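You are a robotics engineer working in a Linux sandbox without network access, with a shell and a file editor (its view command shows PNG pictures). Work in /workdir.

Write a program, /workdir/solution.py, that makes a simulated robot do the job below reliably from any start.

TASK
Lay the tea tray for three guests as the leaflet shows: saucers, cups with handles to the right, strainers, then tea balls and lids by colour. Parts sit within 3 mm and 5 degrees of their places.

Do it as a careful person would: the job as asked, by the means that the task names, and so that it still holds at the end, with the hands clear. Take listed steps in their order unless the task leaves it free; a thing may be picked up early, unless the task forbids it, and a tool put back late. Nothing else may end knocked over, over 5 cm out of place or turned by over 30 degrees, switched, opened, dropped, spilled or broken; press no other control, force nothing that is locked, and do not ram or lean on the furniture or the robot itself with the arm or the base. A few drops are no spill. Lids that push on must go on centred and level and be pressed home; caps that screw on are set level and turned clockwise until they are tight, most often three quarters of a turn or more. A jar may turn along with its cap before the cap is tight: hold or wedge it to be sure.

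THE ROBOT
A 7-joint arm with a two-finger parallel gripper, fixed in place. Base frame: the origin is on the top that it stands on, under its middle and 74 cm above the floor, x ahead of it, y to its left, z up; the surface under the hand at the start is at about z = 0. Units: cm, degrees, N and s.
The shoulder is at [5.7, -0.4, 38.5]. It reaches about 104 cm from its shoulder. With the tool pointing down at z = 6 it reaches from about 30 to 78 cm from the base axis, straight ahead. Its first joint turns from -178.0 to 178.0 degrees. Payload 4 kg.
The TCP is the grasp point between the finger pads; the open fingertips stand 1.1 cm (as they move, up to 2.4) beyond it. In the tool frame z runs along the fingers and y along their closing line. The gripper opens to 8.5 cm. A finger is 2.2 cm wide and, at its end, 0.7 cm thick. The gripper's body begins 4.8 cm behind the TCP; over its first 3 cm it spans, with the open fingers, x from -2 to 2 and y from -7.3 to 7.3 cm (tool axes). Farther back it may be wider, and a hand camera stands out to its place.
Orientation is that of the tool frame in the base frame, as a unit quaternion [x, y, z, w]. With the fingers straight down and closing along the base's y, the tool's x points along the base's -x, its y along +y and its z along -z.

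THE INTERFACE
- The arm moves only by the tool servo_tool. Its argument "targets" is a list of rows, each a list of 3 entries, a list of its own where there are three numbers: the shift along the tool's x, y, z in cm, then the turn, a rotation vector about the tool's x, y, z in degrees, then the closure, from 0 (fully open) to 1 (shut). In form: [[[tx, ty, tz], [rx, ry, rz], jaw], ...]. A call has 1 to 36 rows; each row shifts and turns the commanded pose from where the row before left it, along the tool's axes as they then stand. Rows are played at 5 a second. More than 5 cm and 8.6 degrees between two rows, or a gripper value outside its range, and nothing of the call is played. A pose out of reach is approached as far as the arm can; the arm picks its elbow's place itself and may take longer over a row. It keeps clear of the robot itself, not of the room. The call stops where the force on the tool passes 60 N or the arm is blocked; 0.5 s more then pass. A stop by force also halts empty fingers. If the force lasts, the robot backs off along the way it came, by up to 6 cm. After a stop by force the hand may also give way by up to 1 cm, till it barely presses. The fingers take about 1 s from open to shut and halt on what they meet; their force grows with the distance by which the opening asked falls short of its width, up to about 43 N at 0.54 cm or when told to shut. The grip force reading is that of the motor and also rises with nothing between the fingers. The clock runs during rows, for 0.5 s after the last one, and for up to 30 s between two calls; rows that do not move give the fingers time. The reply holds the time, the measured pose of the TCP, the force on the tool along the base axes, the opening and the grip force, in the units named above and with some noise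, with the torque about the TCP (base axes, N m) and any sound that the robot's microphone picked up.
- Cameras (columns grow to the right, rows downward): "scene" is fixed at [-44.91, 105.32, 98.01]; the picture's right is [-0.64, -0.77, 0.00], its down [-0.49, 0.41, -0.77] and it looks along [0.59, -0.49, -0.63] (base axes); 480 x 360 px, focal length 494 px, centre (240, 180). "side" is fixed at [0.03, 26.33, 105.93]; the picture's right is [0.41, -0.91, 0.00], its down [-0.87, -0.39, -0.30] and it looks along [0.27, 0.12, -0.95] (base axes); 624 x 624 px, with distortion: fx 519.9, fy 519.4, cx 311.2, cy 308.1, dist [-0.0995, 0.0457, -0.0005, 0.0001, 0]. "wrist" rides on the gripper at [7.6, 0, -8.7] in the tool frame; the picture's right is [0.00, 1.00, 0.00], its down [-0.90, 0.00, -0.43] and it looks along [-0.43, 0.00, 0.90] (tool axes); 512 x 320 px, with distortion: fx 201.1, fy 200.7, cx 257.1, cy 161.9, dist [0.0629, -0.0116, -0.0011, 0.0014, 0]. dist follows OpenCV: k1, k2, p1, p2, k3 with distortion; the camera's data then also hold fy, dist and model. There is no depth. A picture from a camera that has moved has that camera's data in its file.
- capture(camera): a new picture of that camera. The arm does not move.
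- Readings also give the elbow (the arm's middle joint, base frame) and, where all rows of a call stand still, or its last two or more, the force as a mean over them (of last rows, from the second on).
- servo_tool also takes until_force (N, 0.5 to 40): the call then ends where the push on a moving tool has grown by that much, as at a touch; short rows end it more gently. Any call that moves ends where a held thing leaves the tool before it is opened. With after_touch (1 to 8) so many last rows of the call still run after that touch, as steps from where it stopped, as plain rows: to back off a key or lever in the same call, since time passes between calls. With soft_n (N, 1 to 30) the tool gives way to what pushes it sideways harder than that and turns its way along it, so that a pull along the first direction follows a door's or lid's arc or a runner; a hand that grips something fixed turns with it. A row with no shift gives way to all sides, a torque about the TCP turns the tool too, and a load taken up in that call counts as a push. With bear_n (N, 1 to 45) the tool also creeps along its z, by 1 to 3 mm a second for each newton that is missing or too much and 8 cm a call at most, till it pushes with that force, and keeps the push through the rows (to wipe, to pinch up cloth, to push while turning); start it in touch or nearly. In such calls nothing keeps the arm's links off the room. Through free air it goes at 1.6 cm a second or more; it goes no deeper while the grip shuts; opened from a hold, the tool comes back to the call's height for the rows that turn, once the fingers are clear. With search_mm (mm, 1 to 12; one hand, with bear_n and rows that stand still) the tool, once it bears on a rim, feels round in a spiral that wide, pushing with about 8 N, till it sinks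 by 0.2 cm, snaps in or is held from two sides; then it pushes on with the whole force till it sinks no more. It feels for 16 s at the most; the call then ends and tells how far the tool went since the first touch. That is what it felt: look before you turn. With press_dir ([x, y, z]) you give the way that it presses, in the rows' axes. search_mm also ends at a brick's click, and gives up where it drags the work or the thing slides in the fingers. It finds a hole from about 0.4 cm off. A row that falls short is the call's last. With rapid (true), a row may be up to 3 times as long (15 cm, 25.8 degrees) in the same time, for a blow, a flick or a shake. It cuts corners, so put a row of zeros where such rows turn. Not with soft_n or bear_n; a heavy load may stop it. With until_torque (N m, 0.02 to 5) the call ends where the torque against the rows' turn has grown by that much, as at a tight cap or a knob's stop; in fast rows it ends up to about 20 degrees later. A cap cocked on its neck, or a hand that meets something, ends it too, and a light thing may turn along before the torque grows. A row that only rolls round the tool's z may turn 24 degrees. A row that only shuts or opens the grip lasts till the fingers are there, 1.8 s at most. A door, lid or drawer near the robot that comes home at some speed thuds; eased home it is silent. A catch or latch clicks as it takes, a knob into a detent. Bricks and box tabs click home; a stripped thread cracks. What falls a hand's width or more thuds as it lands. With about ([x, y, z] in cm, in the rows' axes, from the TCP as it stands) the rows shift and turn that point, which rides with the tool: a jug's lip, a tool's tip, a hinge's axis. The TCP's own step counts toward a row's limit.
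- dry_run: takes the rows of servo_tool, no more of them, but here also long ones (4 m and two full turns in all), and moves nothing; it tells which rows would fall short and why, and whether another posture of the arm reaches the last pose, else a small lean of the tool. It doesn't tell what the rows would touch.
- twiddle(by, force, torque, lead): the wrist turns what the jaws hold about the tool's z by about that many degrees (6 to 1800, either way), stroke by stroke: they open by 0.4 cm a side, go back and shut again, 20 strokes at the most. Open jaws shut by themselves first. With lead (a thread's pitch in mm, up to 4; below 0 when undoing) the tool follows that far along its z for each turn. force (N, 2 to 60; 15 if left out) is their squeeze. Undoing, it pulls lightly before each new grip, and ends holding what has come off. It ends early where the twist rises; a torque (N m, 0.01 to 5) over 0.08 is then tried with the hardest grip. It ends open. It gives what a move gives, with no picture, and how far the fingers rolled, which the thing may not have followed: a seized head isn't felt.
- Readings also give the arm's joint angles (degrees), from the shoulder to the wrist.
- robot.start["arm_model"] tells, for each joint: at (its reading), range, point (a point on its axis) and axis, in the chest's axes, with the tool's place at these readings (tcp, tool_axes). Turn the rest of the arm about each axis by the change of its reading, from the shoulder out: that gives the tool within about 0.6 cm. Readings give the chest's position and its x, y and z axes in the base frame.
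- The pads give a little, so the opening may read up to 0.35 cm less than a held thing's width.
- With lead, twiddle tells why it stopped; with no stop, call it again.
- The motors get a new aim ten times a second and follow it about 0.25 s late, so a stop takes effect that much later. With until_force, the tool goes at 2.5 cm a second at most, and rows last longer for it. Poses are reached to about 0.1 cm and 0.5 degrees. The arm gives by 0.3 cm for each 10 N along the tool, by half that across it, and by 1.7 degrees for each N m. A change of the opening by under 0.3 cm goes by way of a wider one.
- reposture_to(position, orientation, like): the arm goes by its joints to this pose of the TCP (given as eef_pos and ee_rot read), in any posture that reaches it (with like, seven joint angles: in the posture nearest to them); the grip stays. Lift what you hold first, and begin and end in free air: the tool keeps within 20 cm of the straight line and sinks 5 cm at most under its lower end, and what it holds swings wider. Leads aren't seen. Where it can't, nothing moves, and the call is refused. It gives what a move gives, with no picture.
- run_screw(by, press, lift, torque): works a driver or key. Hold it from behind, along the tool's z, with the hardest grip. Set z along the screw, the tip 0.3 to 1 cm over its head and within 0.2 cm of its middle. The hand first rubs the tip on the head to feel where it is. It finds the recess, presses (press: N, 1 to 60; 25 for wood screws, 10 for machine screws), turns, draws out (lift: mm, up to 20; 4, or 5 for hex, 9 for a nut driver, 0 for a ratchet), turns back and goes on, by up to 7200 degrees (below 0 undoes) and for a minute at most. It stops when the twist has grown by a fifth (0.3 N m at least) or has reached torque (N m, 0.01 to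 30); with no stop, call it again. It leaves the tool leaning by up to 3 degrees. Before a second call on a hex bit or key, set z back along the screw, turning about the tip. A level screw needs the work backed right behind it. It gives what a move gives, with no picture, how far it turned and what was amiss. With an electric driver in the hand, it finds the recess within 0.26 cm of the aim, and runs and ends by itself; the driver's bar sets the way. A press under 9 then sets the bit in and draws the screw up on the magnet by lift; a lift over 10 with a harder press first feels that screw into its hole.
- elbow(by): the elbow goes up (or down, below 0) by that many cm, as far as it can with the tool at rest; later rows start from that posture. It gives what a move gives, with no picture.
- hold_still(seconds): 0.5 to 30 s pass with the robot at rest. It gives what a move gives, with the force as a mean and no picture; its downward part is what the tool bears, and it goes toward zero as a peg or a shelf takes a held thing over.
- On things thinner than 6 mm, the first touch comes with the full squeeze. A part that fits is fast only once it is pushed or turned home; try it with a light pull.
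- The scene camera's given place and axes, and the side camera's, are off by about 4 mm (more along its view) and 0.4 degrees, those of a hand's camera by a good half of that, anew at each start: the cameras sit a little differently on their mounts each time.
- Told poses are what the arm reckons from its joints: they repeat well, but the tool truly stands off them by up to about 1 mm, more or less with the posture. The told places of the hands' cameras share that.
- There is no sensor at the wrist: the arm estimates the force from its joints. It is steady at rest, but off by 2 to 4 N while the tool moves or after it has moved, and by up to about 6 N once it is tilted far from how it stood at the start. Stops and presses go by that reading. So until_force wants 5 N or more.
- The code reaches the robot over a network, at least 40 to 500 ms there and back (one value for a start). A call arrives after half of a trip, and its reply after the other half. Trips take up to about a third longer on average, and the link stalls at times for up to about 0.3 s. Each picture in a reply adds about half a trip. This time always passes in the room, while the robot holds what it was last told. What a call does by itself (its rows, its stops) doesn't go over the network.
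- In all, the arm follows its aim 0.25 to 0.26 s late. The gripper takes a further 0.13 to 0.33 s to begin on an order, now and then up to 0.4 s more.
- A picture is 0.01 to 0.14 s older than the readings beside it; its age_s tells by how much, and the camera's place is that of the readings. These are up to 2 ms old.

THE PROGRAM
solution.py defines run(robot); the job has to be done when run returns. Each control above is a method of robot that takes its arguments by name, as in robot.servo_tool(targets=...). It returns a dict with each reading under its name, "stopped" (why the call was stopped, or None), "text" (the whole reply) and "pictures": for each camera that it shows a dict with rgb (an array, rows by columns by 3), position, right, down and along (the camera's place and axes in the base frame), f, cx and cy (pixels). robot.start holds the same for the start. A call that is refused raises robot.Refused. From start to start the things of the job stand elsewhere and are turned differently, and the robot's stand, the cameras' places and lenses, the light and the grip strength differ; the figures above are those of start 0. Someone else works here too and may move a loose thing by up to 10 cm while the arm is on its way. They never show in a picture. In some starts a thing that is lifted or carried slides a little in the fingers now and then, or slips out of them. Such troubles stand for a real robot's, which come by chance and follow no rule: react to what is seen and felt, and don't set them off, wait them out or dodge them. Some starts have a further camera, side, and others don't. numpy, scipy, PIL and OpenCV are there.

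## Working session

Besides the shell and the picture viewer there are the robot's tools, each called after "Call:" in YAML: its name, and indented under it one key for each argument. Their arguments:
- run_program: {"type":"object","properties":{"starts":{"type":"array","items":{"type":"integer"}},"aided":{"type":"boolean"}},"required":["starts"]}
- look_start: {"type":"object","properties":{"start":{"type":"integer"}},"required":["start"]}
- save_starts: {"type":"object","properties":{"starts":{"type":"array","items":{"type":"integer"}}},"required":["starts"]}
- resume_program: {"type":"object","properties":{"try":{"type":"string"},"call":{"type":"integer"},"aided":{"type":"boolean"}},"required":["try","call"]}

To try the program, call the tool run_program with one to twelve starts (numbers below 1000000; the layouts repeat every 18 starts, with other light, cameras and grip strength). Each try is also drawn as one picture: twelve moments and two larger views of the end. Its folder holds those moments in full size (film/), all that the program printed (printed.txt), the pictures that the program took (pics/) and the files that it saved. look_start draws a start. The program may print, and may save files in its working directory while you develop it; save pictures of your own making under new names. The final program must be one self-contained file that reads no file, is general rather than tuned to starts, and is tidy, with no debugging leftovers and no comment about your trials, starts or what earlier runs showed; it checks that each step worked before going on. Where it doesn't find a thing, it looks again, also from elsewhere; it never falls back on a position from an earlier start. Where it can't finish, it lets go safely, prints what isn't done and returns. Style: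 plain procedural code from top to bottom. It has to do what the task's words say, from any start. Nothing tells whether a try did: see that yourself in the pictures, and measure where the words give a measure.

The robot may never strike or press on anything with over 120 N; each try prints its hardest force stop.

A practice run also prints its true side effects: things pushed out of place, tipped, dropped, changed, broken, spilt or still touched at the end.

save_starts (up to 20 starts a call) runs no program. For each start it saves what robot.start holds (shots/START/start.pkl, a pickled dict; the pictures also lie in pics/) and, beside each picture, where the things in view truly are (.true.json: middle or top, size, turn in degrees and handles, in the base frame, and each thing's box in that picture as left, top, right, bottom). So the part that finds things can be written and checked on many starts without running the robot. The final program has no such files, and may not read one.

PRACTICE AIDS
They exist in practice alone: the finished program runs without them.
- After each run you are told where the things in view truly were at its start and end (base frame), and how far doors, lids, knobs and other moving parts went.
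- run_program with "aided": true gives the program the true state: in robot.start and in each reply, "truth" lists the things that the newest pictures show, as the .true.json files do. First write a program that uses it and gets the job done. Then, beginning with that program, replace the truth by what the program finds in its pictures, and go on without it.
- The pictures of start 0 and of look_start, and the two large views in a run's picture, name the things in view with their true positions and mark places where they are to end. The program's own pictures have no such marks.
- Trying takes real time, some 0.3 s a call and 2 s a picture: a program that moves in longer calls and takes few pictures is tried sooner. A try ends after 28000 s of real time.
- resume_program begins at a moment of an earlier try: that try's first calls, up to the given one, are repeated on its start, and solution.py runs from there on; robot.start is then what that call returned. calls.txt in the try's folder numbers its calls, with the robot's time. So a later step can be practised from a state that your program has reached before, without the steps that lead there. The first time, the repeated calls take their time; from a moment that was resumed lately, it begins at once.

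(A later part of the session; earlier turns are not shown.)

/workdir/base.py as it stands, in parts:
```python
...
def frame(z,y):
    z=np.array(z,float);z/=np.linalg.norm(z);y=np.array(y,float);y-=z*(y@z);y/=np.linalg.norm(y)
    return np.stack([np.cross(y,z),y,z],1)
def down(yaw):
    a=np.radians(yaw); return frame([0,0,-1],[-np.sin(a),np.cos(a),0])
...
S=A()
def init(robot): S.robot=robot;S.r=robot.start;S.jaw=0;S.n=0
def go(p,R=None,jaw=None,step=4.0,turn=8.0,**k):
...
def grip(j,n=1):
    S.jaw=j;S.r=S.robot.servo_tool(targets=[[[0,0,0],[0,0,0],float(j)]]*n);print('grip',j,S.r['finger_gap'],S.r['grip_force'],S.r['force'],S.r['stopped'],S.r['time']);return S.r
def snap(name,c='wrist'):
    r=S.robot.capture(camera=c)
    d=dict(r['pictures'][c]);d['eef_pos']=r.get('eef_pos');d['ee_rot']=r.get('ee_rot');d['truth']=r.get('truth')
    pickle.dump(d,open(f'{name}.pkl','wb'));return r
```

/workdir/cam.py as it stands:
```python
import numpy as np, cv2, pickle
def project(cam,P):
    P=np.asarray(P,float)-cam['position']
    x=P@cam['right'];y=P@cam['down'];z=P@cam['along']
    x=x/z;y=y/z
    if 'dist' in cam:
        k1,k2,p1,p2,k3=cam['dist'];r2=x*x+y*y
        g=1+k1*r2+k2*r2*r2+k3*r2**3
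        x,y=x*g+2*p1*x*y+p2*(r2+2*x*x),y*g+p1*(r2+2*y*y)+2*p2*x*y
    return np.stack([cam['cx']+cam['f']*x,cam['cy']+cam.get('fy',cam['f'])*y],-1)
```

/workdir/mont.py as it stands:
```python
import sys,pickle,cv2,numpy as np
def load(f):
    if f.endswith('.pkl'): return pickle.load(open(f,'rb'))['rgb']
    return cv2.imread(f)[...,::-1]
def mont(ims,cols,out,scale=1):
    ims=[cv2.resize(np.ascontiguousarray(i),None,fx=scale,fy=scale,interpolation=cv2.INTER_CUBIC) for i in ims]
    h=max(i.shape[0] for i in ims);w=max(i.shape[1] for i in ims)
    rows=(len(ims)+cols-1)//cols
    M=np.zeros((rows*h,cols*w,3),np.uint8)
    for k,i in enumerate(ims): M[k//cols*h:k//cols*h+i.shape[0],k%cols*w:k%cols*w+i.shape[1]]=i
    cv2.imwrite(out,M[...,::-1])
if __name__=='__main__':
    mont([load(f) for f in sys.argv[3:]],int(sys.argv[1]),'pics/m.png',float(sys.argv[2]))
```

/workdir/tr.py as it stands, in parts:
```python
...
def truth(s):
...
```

View /workdir/pics/m1.png

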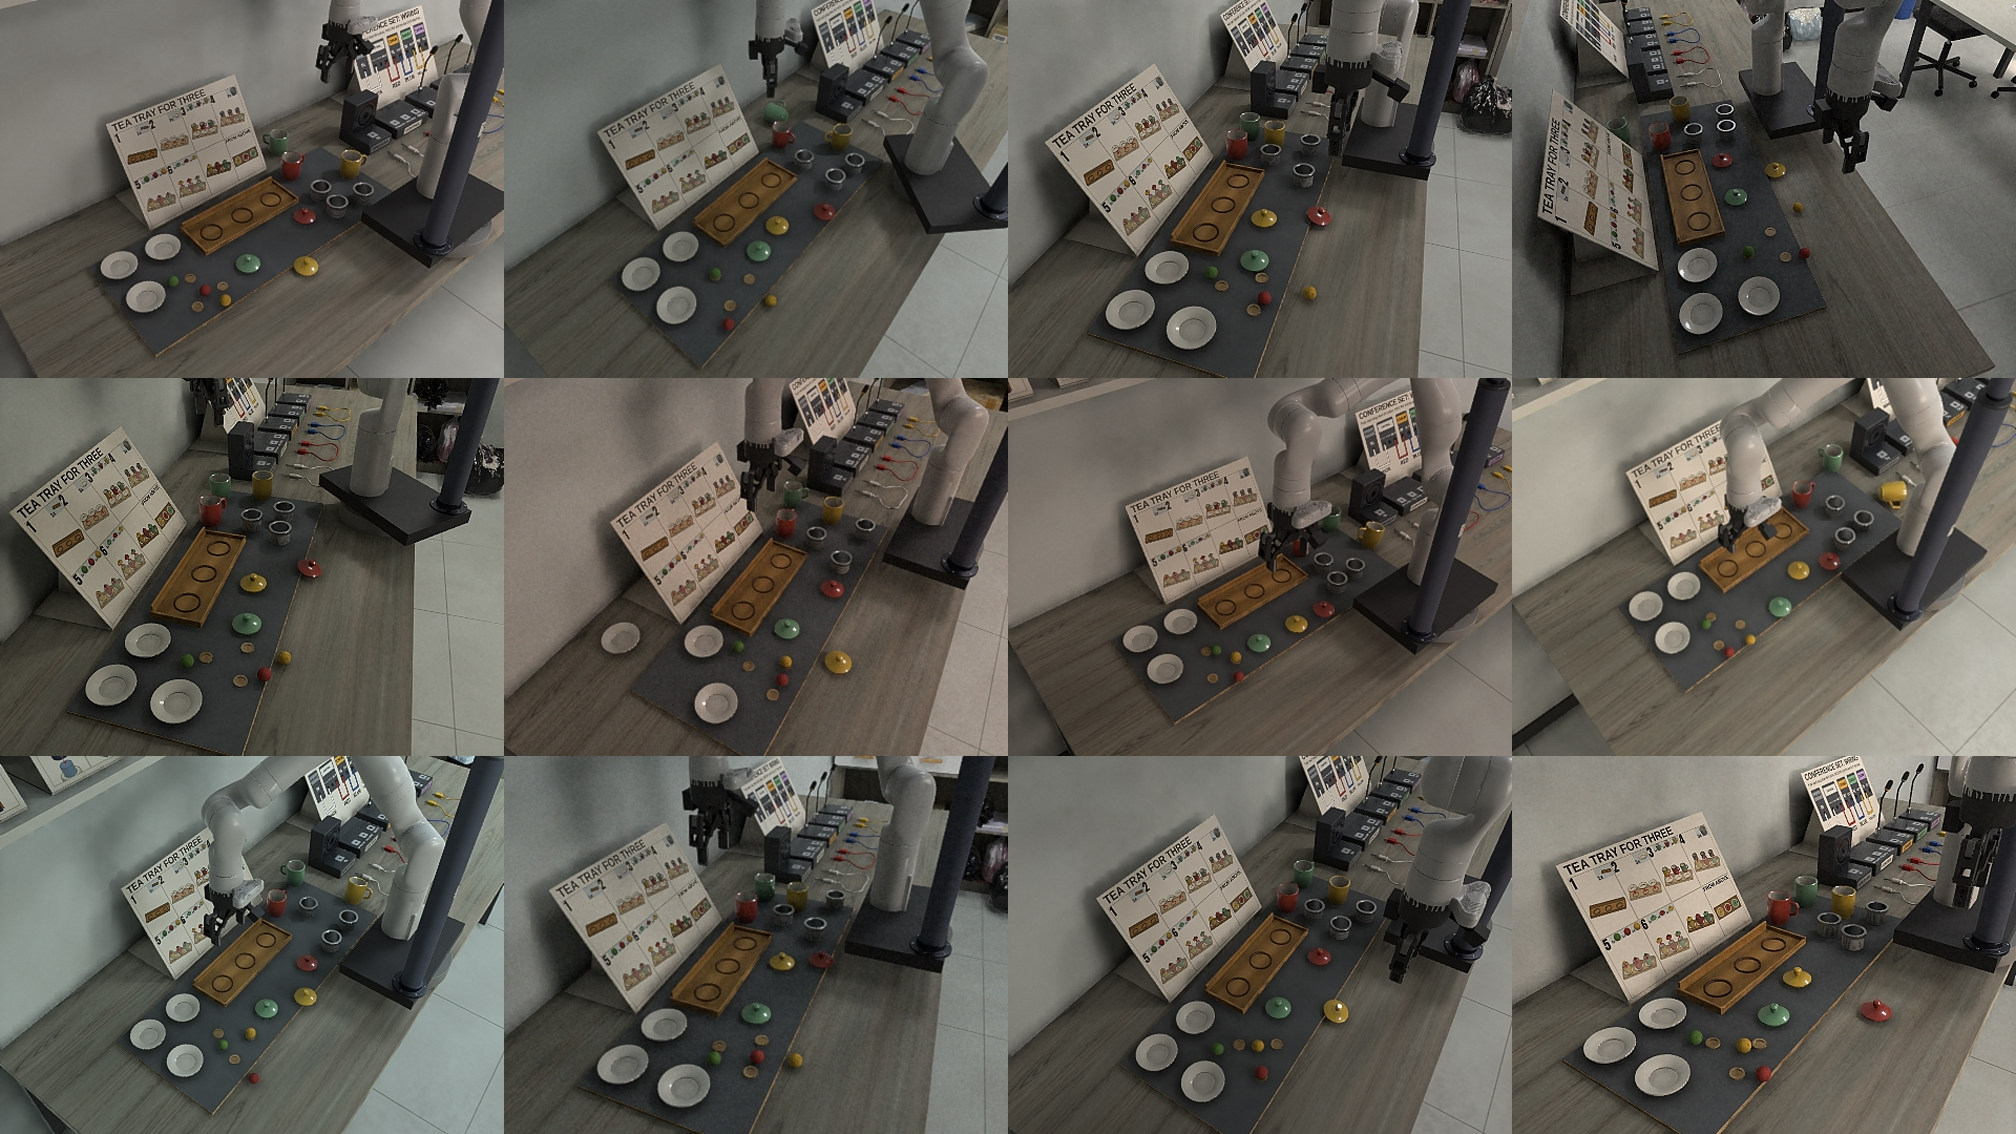

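View /workdir/pics/m.png

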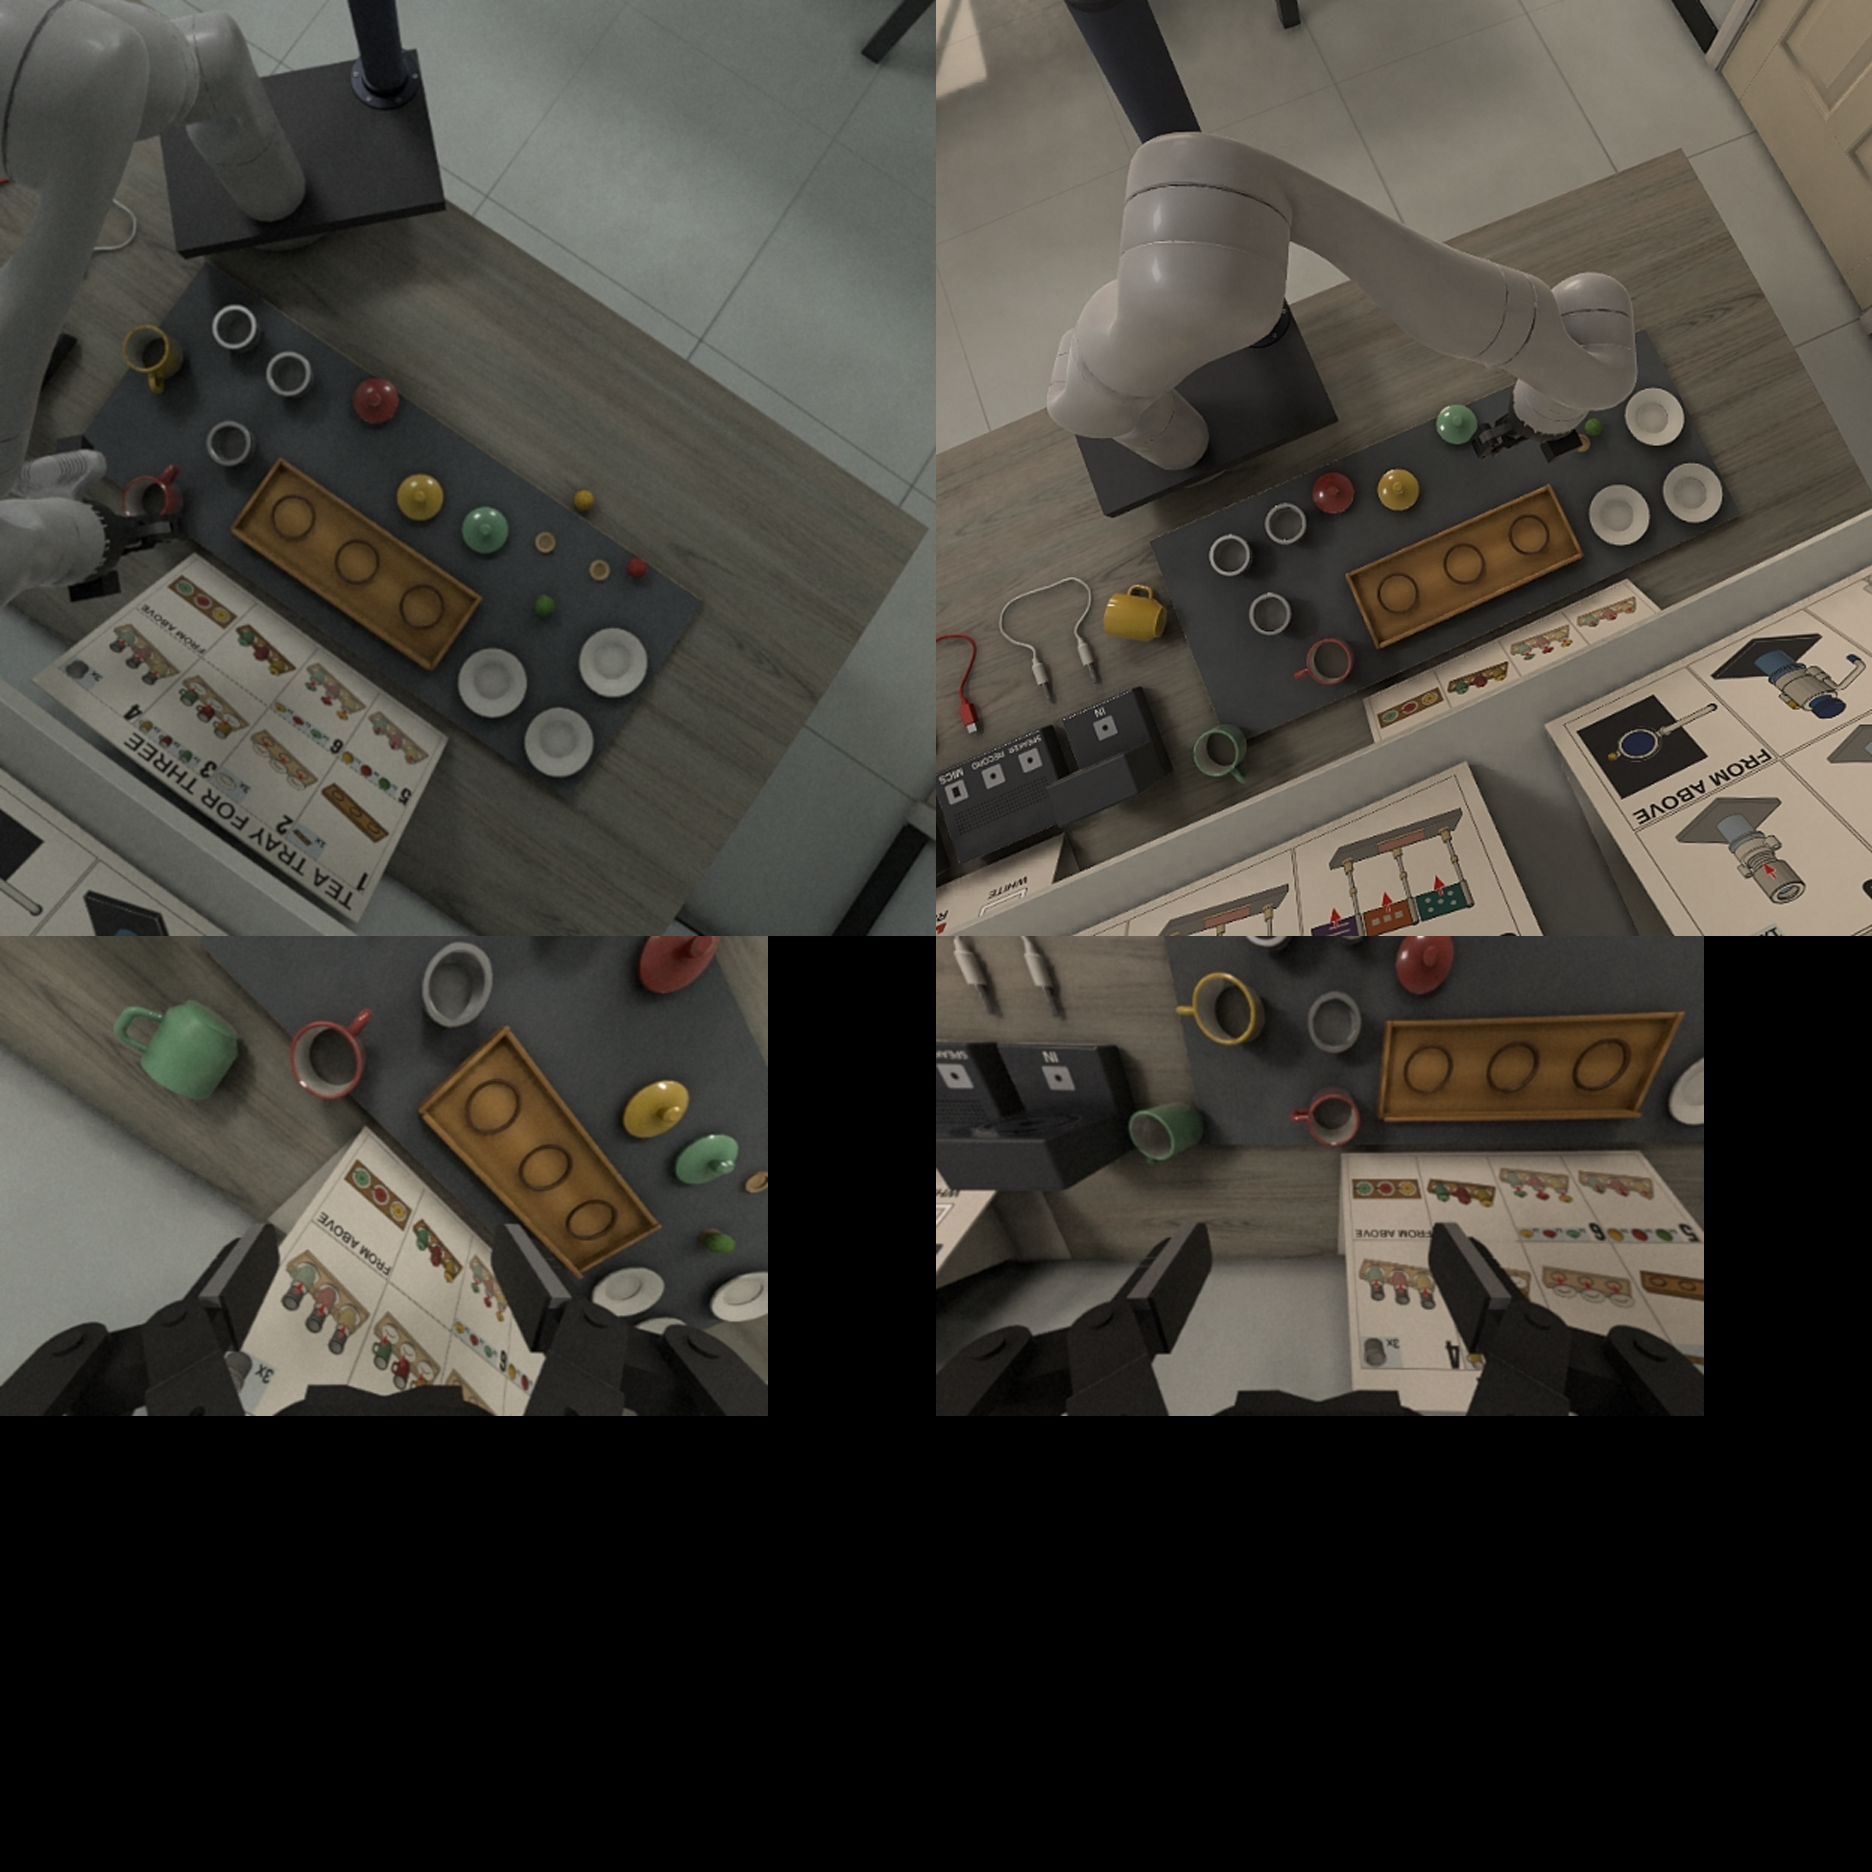

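```bash
cd /workdir; cat >> cam.py <<'E'
def ray(cam,uv):
    uv=np.asarray(uv,float)
    K=np.array([[cam['f'],0,cam['cx']],[0,cam.get('fy',cam['f']),cam['cy']],[0,0,1]])
    n=cv2.undistortPointsIter(uv.reshape(-1,1,2),K,np.array(cam.get('dist',np.zeros(5)),float),None,None,(3,50,1e-9)).reshape(-1,2)
    d=n[:,:1]*cam['right']+n[:,1:]*cam['down']+cam['along']
    return (d/np.linalg.norm(d,axis=1,keepdims=True)).reshape(uv.shape[:-1]+(3,))
def trayframe(s):
    from tr import truth
    t=[t for t in truth(s) if 'tray' in t['name']][0];a=np.radians(t['yaw'])
    R=np.array([[np.cos(a),-np.sin(a),0],[np.sin(a),np.cos(a),0],[0,0,1]])
    return np.array([t['centre'][0],t['centre'][1],0]),R
def startpic(s,c): return pickle.load(open(f'shots/{s}/start.pkl','rb'))['pictures'][c]
E
python3 - <<'E'
from cam import *
from mont import mont
# plane images in tray frame
def ortho(s,c,z,res=0.2,U=(-55,85),V=(-50,40)):
    o,R=trayframe(s);cam=startpic(s,c)
    u,v=np.meshgrid(np.arange(*U,res),np.arange(V[1],V[0],-res))
    P=np.stack([u,v,np.full_like(u,z)],-1)@R.T+o
    uv=project(cam,P).astype(np.float32)
    im=cv2.remap(cam['rgb'],uv[...,0],uv[...,1],cv2.INTER_LINEAR)
    im=np.clip(im*1.4,0,255).astype(np.uint8)
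    for x in range(-50,85,10):
        X=int((x-U[0])/res);cv2.line(im,(X,0),(X,8),(255,255,0));cv2.putText(im,str(x),(X-8,20),0,0.35,(255,255,0))
        for y in range(-40,40,10): cv2.circle(im,(X,int((V[1]-y)/res)),1,(255,255,0),-1)
    for y in range(-40,40,10): cv2.putText(im,str(y),(0,int((V[1]-y)/res)+4),0,0.35,(255,255,0))
    cv2.putText(im,f's{s} z{z}',(40,440),0,0.6,(255,255,0))
    return im
mont([ortho(s,'side',0) for s in (0,13,14,12)],2,'pics/m.png',1.4)
for s in range(18):
    o,R=trayframe(s);print(s,np.round((np.zeros(3)-o)@R,1),np.round((startpic(s,'side')['position']-o)@R,1),np.round((startpic(s,'scene')['position']-o)@R,1))
E
```

```text
0 [ 40.  -37.8   0. ] [ 13.7 -37.8 105.9] [-65.3 -82.7  98. ]
1 [ 40.  -37.8   0. ] [-12.8 -65.1 143.1] [-92.1 -75.7  93.7]
2 [ 40.  -37.8   0. ] [ -8.8 -13.3 112.1] [-54.8 -47.7  84.5]
3 [ 40.  -37.8   0. ] [-22.9 -57.6 138.6] [-54.2 -43.2  89.5]
4 [ 41.8 -36.3   0. ] [  9.4 -51.2 143.8] [-40.6 -49.7  96.3]
5 [ 40.  -37.8   0. ] [ 22.8   6.8 107.1] [-76.4 -35.6  70.6]
6 [ 30.  -37.8   0. ] [-110.7  -85.4  122.3] [-71.2   2.1  76.2]
7 [ 40.  -37.8   0. ] [ 32.2 -37.2 110.6] [-54.5 -51.2  88.1]
8 [ 40.  -37.8   0. ] [-11.3 -33.2 113. ] [-77.2 -34.7  69.5]
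9 [ 40.  -37.8   0. ] [ -6.7 -38.  113.6] [-68.5 -37.1  83.6]
10 [ 35.  -37.8   0. ] [-29.6 -46.9 140.4] [-55.3 -57.   80.2]
11 [ 40.  -37.8   0. ] [ -5.7 -35.  114.8] [-62.4 -52.8  82.7]
12 [ 35.  -37.8   0. ] [-15.3  -5.7 114.5] [-66.4 -84.9 108.3]
13 [ 40.  -37.8   0. ] [-28.9 -35.4 107.6] [-74.7 -55.1  63.9]
14 [ 30.  -37.8   0. ] [ 10.9   2.6 116. ] [-56.6 -70.4 123.5]
15 [ 30.  -37.8   0. ] [ -6.3   0.6 150.4] [-78.2 -60.3 114.5]
16 [ 30.  -37.8   0. ] [ -3.2 -36.  111.7] [-77.8 -39.1  65.9]
17 [ 40.  -37.8   0. ] [ -6.1 -39.7 110.4] [-63.1 -41.2  84.1]
```

View /workdir/pics/m.png

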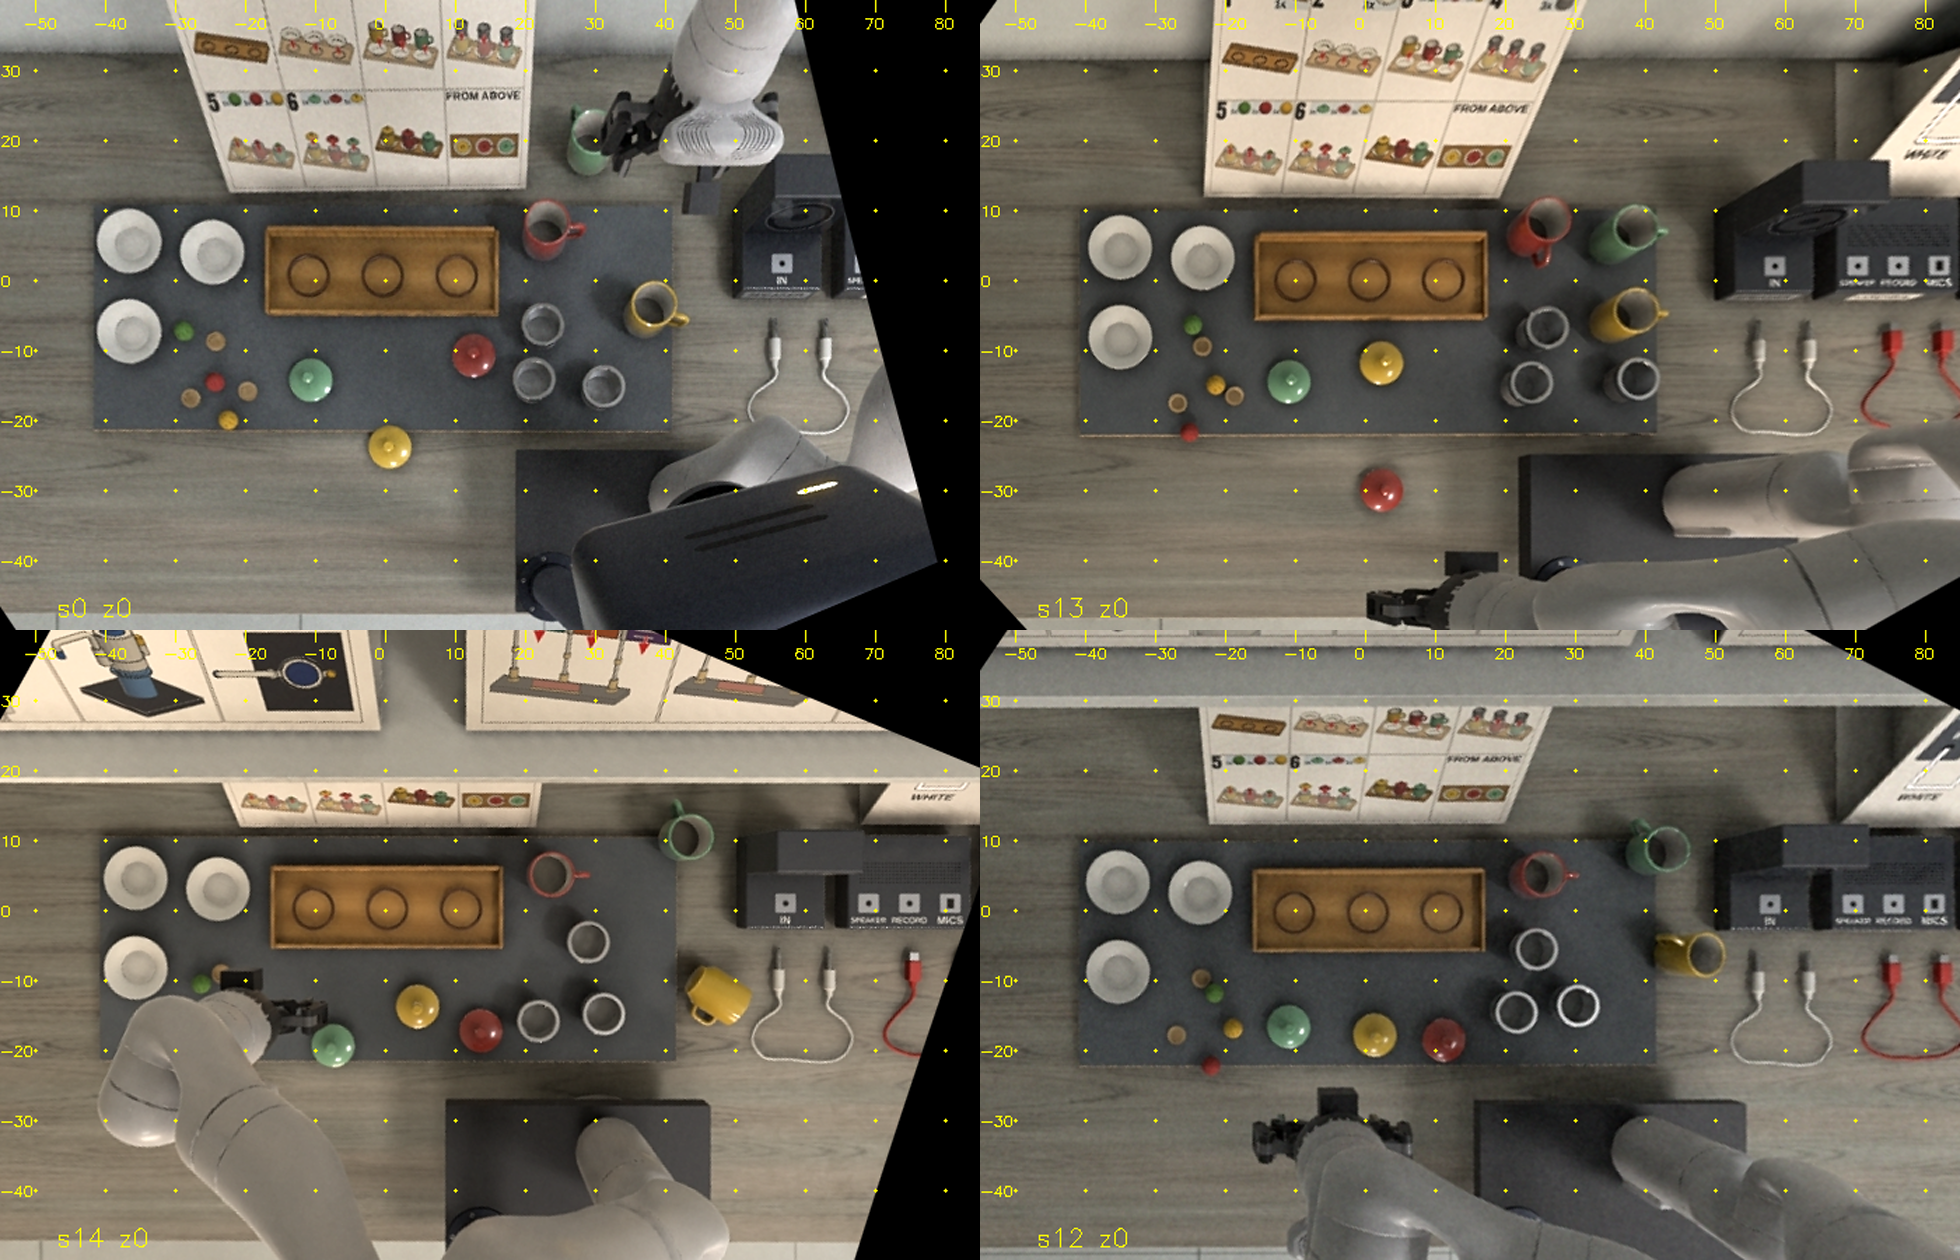

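```bash
cd /workdir; cat base.py > solution.py; cat >> solution.py <<'E'
def campose(target,az,dist,h,pitch):
    # camera at height h, dist from the target, camera below tool; tool pitched below horizontal
    a=np.radians(az);d=np.array([np.cos(a),np.sin(a),0]);p=np.radians(pitch)
    R=frame(d*np.cos(p)+np.array([0,0,-np.sin(p)]),[-d[1],d[0],0])
    c=np.array([target[0],target[1],h])-d*dist
    return c-R@np.array([7.6,0,-8.7]),R
def run(robot):
    init(robot)
    go([22,55,25],down(45))
    p,R=campose((29.3,70),45,11,4.2,28); print(p,R)
    go(p+[0,0,8],R);go(p,R,step=2);snap('s1')
    p,R=campose((29.3,70),45,8,7,40); go(p,R,step=2);snap('s2')
    go(p+[0,0,10],R)
    p,R=campose((18.5,43.7),10,9,3.6,28)
    go(p+[0,0,12],R);go(p,R,step=2);snap('l1')
    go(p+[0,0,14],R)
    go([30,30,22],down(0))
    p,R=campose((34.4,6.6),-60,9,8.5,40)
    go(p+[0,0,8],R);go(p,R,step=2);snap('t1')
    p,R=campose((34.4,6.6),-70,14,5.5,30)
    go(p+[0,0,3],R);go(p,R,step=2);snap('t2')
    go(p+[0,0,12],R)
    go([40,6.6,11],down(0));snap('t3')
    go([49,11.2,12],down(0));snap('c3')
E
```

```text
(no output)
```

Call:
run_program:
  starts: [10]
  aided: true

```text
start 10: the program ran to its end; ended at 36 s after 23 calls; force stops 0; side effects: none; picture: runs/004_start10/film.png
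truly, at the start (base frame, cm): bamboo tea tray middle [37.8, 35.0, 2.4], turned -90.0 degrees; saucer middle [41.8, 70.0, 1.9], turned -90.0 degrees; yellow tea cup middle [30.8, -5.3, 4.5], turned -72.0 degrees; tea strainer middle [34.4, 6.6, 3.2], turned 8.0 degrees; yellow tea ball middle [12.9, 50.9, 1.3], turned -98.0 degrees; yellow cup lid middle [14.6, 29.6, 2.3], turned -32.0 degrees; saucer middle [29.3, 70.0, 1.9], turned -90.0 degrees; red tea cup middle [42.3, 11.2, 4.5], turned -90.0 degrees; tea strainer middle [22.3, 14.0, 3.2], turned -90.0 degrees; red tea ball middle [12.9, 63.2, 1.3], turned -119.0 degrees; red cup lid middle [24.9, 24.6, 2.6], turned 28.0 degrees; saucer middle [40.3, 58.5, 1.9], turned -90.0 degrees; green tea cup middle [57.1, 7.6, 3.6], turned 78.0 degrees; tea strainer middle [21.3, 4.5, 3.2], turned -90.0 degrees; green tea ball middle [28.1, 53.1, 2.2], turned 37.0 degrees; green cup lid middle [18.5, 43.7, 2.6], turned -176.0 degrees
truly, at the end (base frame, cm): bamboo tea tray middle [37.8, 35.0, 2.4], turned -90.0 degrees; saucer middle [41.8, 70.0, 1.9], turned -90.0 degrees; yellow tea cup middle [30.8, -5.3, 4.5], turned -72.0 degrees; tea strainer middle [34.4, 6.6, 3.2], turned 8.0 degrees; yellow tea ball middle [12.9, 50.9, 1.3], turned -98.0 degrees; yellow cup lid middle [14.6, 29.6, 2.3], turned -32.0 degrees; saucer middle [29.3, 70.0, 1.9], turned -90.0 degrees; red tea cup middle [42.3, 11.2, 4.5], turned -90.0 degrees; tea strainer middle [22.3, 14.0, 3.2], turned -90.0 degrees; red tea ball middle [12.9, 63.2, 1.3], turned -119.0 degrees; red cup lid middle [24.9, 24.6, 2.6], turned 28.0 degrees; saucer middle [40.3, 58.5, 1.9], turned -90.0 degrees; green tea cup middle [57.1, 7.6, 3.6], turned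 78.0 degrees; tea strainer middle [21.3, 4.5, 3.2], turned -90.0 degrees; green tea ball middle [28.1, 53.1, 2.2], turned 37.0 degrees; green cup lid middle [18.5, 43.7, 2.6], turned -176.0 degrees
go [22 55 25] err [ 0.01  0.02 -0.04] 0.48 F [0.9, 1.3, -3.4] gap 8.51 0.1 None [63.7, 45.2, -19.7, 70.8, 15.3, 66.8, 140.5] [] t 2.2
[29.47651361 70.17651361  6.82599911] [[-3.31966526e-01 -7.07106781e-01  6.24338230e-01]
 [-3.31966526e-01  7.07106781e-01  6.24338230e-01]
 [-8.82947593e-01 -1.59064728e-17 -4.69471563e-01]]
go [29.48 70.18 14.83] err [-0.12  0.13  0.17] 0.49 F [-3.1, 0.5, -3.2] gap 8.51 0.0 None [120.0, 82.4, 65.2, 92.9, 24.1, -13.7, 79.2] [] t 4.7
go [29.48 70.18  6.83] err [ 0.06 -0.05 -0.14] 0.55 F [-2.8, 0.2, -0.8] gap 8.51 0.0 None [120.8, 95.4, 66.9, 88.6, 16.0, -14.4, 75.4] [] t 6.4
go [31.81 72.51  7.23] err [-0.12  0.01 -0.06] 0.23 F [-1.6, 0.7, -2.6] gap 8.51 0.0 None [103.9, 77.0, 44.7, 78.8, 37.5, -3.4, 82.5] [] t 8.4
go [31.81 72.51 17.23] err [0.14 0.04 0.08] 0.48 F [-2.7, 1.1, -0.9] gap 8.51 0.0 None [98.9, 62.0, 34.9, 81.4, 45.5, 4.3, 89.3] [] t 10.6
go [20.72 44.09 18.23] err [-0.12  0.15 -0.02] 0.25 F [-2.4, 1.4, 0.8] gap 8.51 0.1 None [143.4, 69.9, 56.5, 113.5, 21.4, 26.2, 60.7] [] t 13.6
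go [20.72 44.09  6.23] err [ 0.05 -0.01 -0.07] 0.34 F [-2.4, 0.0, -1.6] gap 8.51 0.0 None [141.9, 86.2, 50.6, 107.3, 13.3, 22.0, 54.9] [] t 15.6
go [20.72 44.09 20.23] err [-0.02 -0.12  0.08] 0.33 F [-2.9, 1.5, -2.9] gap 8.51 0.2 None [144.1, 66.8, 58.2, 114.9, 22.3, 26.4, 62.2] [] t 17.3
go [30 30 22] err [0.11 0.08 0.04] 0.69 F [-1.0, 0.7, -0.8] gap 8.51 0.0 None [25.0, 29.8, -36.3, 113.4, 25.3, 44.0, 104.1] [] t 22.2
go [35.67  4.39 16.73] err [ 0.02 -0.08 -0.01] 0.44 F [0.9, 1.5, -0.2] gap 8.51 0.1 None [60.8, 45.6, 9.0, 133.3, 61.3, 45.2, 6.1] [] t 24.9
go [35.67  4.39  8.73] err [-0.06  0.09 -0.01] 0.32 F [0.3, 2.4, 0.5] gap 8.51 0.0 None [62.7, 60.3, 10.8, 130.7, 69.6, 37.0, -8.2] [] t 26.3
go [33.49  9.1  10.73] err [-0.07 -0.01  0.03] 0.4 F [2.7, 2.4, -1.3] gap 8.51 0.1 None [64.5, 62.9, 3.4, 114.8, 45.2, 59.4, 4.2] [] t 27.6
go [33.49  9.1   7.73] err [ 0.05 -0.01 -0.01] 0.31 F [0.9, 1.9, 0.5] gap 8.51 0.1 None [64.3, 67.5, 3.6, 112.4, 45.4, 57.8, 2.7] [] t 28.8
go [33.49  9.1  19.73] err [ 0.03 -0.02  0.06] 0.59 F [1.3, 2.4, -1.4] gap 8.51 0.1 None [62.7, 48.9, 1.9, 117.9, 42.9, 67.8, 11.7] [] t 30.5
go [40.   6.6 11. ] err [0.01 0.01 0.07] 0.6 F [-1.3, 0.3, -0.7] gap 8.51 0.1 None [-16.9, 45.1, -39.8, 124.9, 60.3, 31.9, 110.9] [] t 33.8
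go [49.  11.2 12. ] err [-0.05  0.02 -0.11] 0.67 F [-0.4, 1.3, -1.3] gap 8.51 0.0 None [-13.4, 52.3, -44.7, 105.2, 51.0, 45.8, 121.4] [] t 35.3
```

```bash
cd /workdir; cat > vview.py <<'E'
from cam import *
from mont import mont
def elev(cam,c,W=6,Z=(-0.5,7),res=0.012):
    # picture on the vertical plane through c that faces the camera, with a cm grid
    d=np.array([c[0],c[1],0])-cam['position']*[1,1,0];d/=np.linalg.norm(d);e=np.array([d[1],-d[0],0])
    u,z=np.meshgrid(np.arange(-W,W,res),np.arange(Z[1],Z[0],-res))
    P=np.array([c[0],c[1],0])+u[...,None]*e+z[...,None]*np.array([0,0,1])
    uv=project(cam,P).astype(np.float32)
    im=cv2.remap(cam['rgb'],uv[...,0],uv[...,1],cv2.INTER_CUBIC)
    im=np.clip(im*1.6,0,255).astype(np.uint8)
    for x in range(-W,W+1):
        for y in range(0,int(Z[1])+1):
            cv2.circle(im,(int((x+W)/res),int((Z[1]-y)/res)),2,(0,255,255),-1)
    for y in range(0,int(Z[1])+1): cv2.putText(im,str(y),(3,int((Z[1]-y)/res)),0,0.5,(255,255,0))
    for x in range(-W,W+1): cv2.putText(im,str(x),(int((x+W)/res),15),0,0.5,(255,255,0))
    return im
if __name__=='__main__':
    L=lambda n:pickle.load(open(f'runs/004_start10/{n}.pkl','rb'))
    mont([elev(L('s1'),(29.3,70),5),elev(L('s2'),(29.3,70),5),elev(L('l1'),(18.5,43.7),5),elev(L('t2'),(34.4,6.6),5),elev(L('t1'),(34.4,6.6),5),elev(L('t2'),(42.3,12.45),5,(0.5,8.5))],2,'pics/m.png',1)
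E
python3 vview.py
```

```text
(no output)
```

View /workdir/pics/m.png

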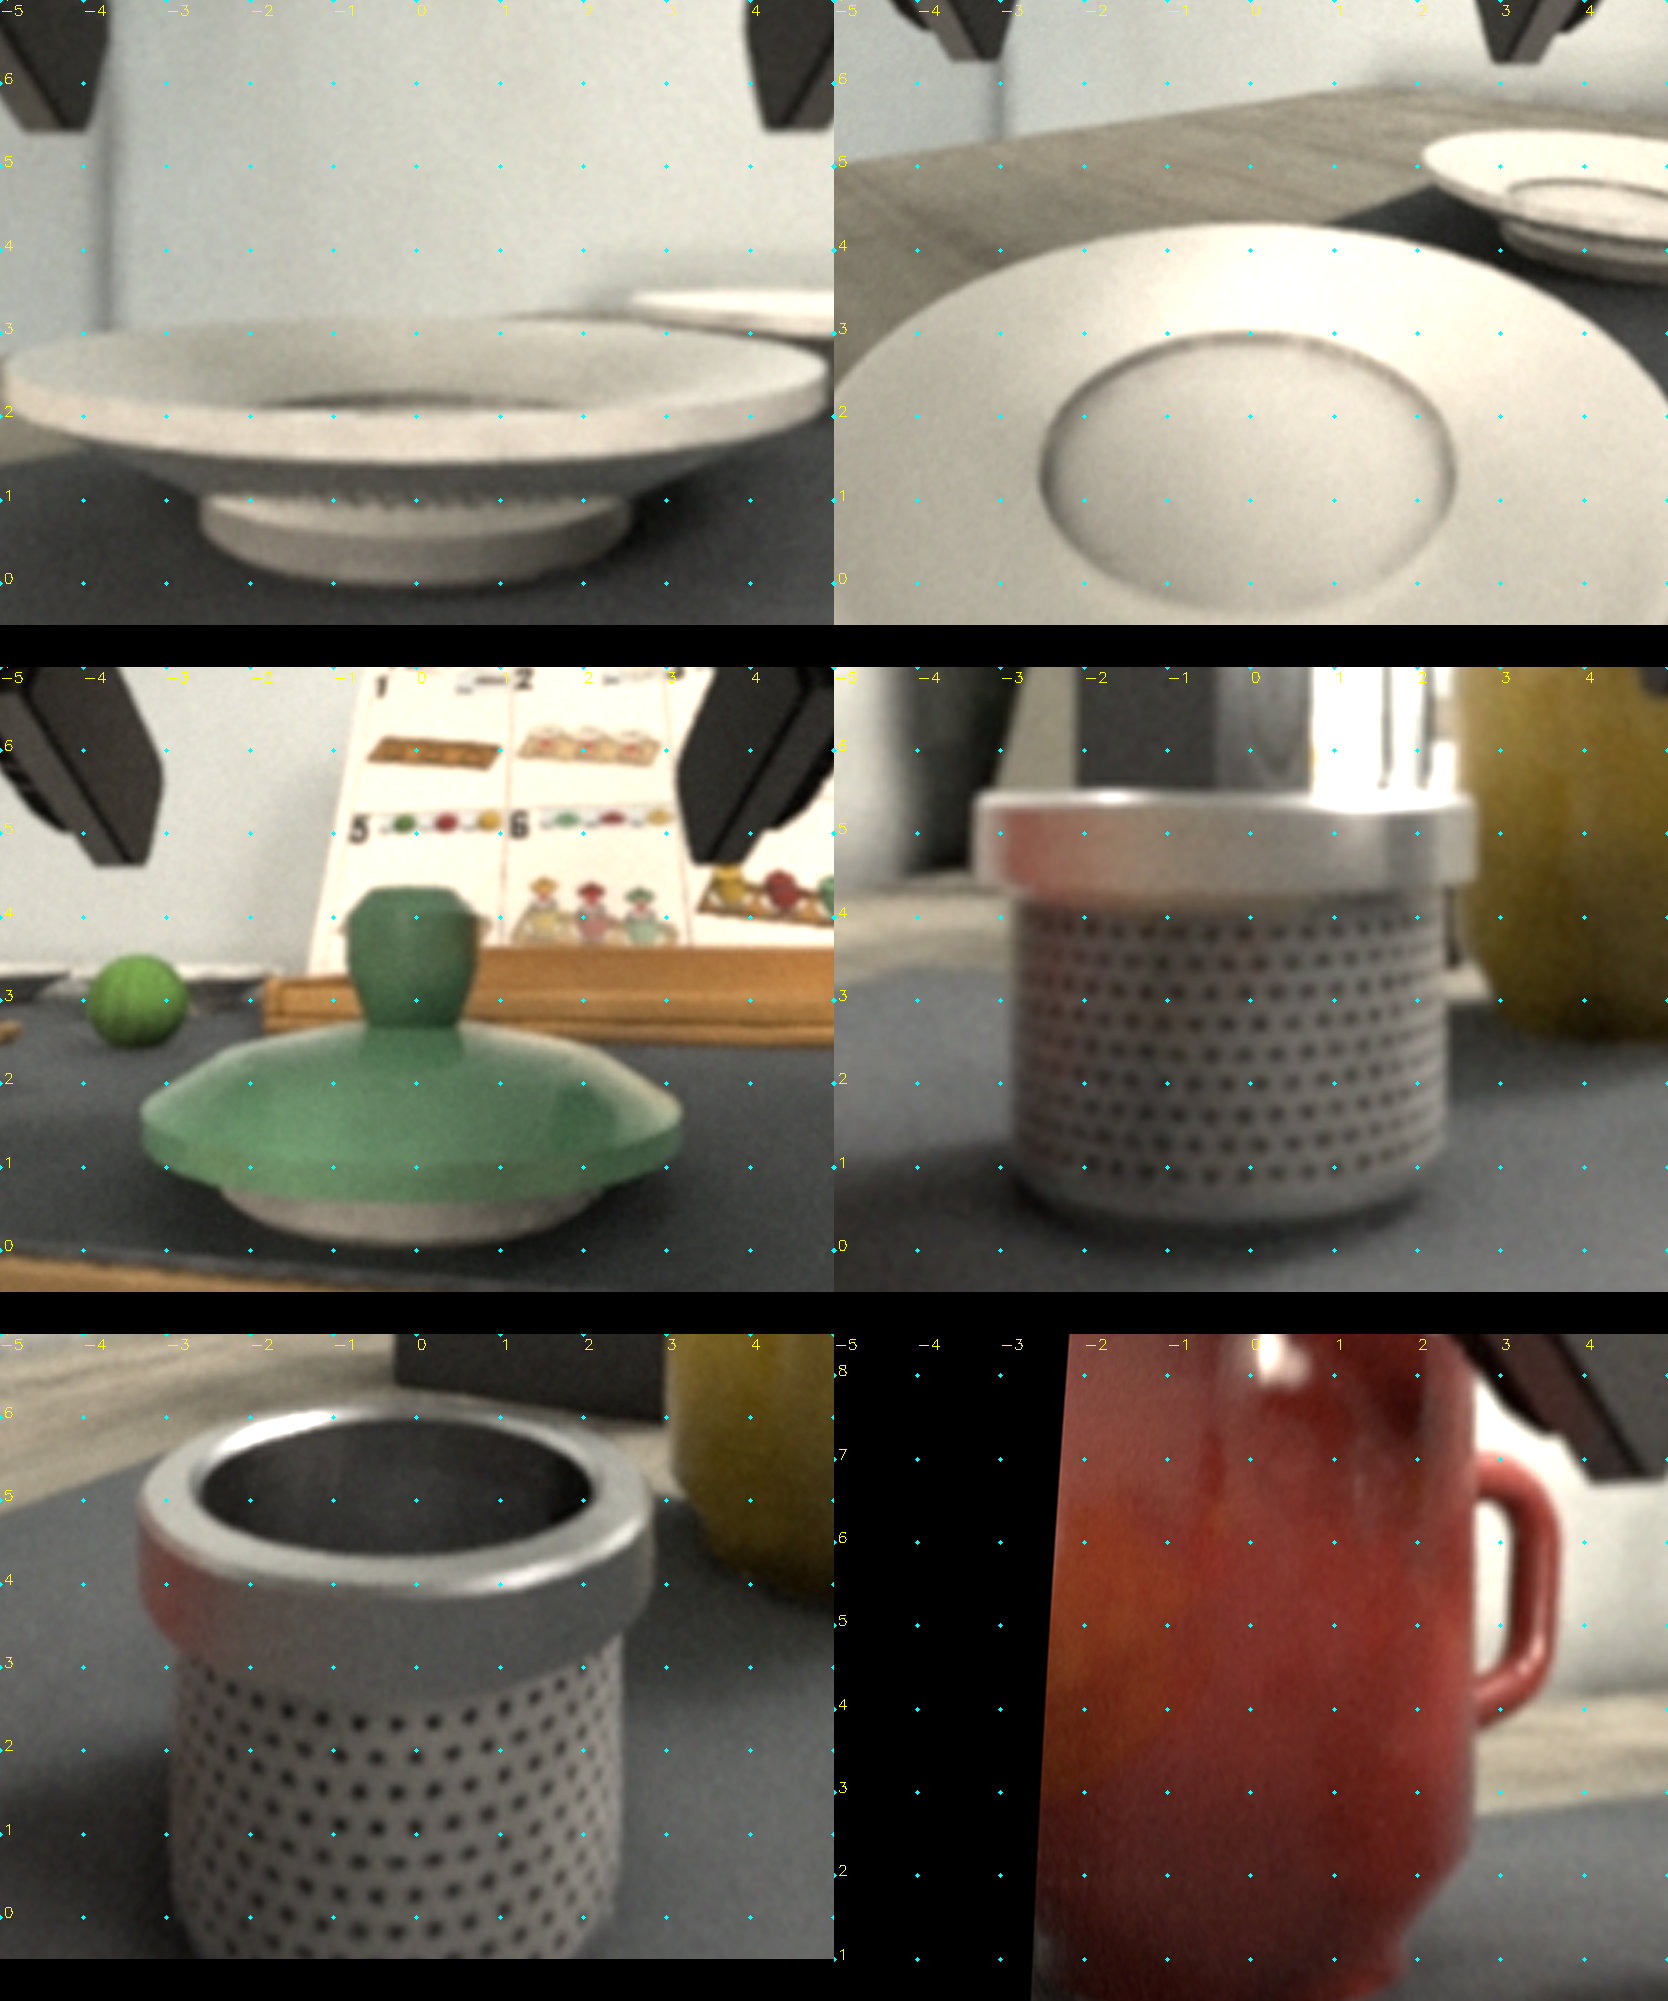

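```bash
cd /workdir; cat >> base.py <<'E'
def tip(g): return 1.1+np.sqrt(5.75**2-(g/2-0.55)**2)-4.4
def T(name,near=None,c='wrist'):
    r=S.robot.capture(camera=c)
    ts=[t for t in r['truth'] if name in t['name']]
    if near is not None: ts.sort(key=lambda t:np.linalg.norm(np.array(t['centre'][:2])-near[:2]))
    t=ts[0];print('   truth',t['name'],t['centre'],t['yaw'],t['tilt']);return t
def radial(p):
    d=np.array([p[0]-6,p[1],0.]);return d/np.linalg.norm(d)
Z=np.array([0,0,1.])
E
cat base.py > solution.py; cat >> solution.py <<'E'
def probe(x,y,z0,name):
    go([x,y,z0+2.4+1.0],down(40))
    r=go([x,y,z0+2.4-1.2],down(40),step=0.1,until_force=5)
    r=S.r=S.robot.hold_still(seconds=0.5)
    print('PROBE',name,r['eef_pos'][2]-2.4,r['force'])
    go([x,y,z0+2.4+4],down(40))
def run(robot):
    init(robot)
    go([36,50,20],down(40),jaw=1)
    probe(32,52-8,1.5,'tray wall')if 0 else None
    probe(27,40,0.9,'mat')
    go([37.8,45,10],down(40))
    probe(37.8,50.4,1.6,'tray floor')
    probe(37.8-2.8,50.4,1.9,'ring')
    go([38,56,10],down(40))
    probe(40.3,63.5,1.7,'well')
    c=np.array([40.3,63.5,0.9]);d=radial(c);th=np.radians(15)
    R=frame(d*np.sin(th)-Z*np.cos(th),d)
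    print(R)
    go(c+[0,0,10],R,jaw=1-3.6/8.5)
    g=3.6
    # middle of the tips
    m=c-d*3.15+Z*1.5
    p=m-R[:,2]*2.38
    go(p+Z*1.5,R);snap('g0')
    go(p-Z*0.6,R,step=0.1,until_force=5)
    q=np.array(S.r['eef_pos']);print('tips mid',q+R[:,2]*2.3-c)
    go(q+Z*0.05,R)
    grip(1);grip(1,2);snap('g1');T('saucer',c)
    go(q+Z*5,R,step=1);snap('g2');T('saucer',c)
    go(q+Z*8+[-5,-15,0],R);snap('g3');T('saucer',c)
    S.r=robot.hold_still(seconds=5);T('saucer',c)
    go(q+Z*2,R);go(q+Z*0.1,R,step=0.5);grip(1-3.6/8.5);go(q+Z*6,R);T('saucer',c)
E
```

```text
(no output)
```

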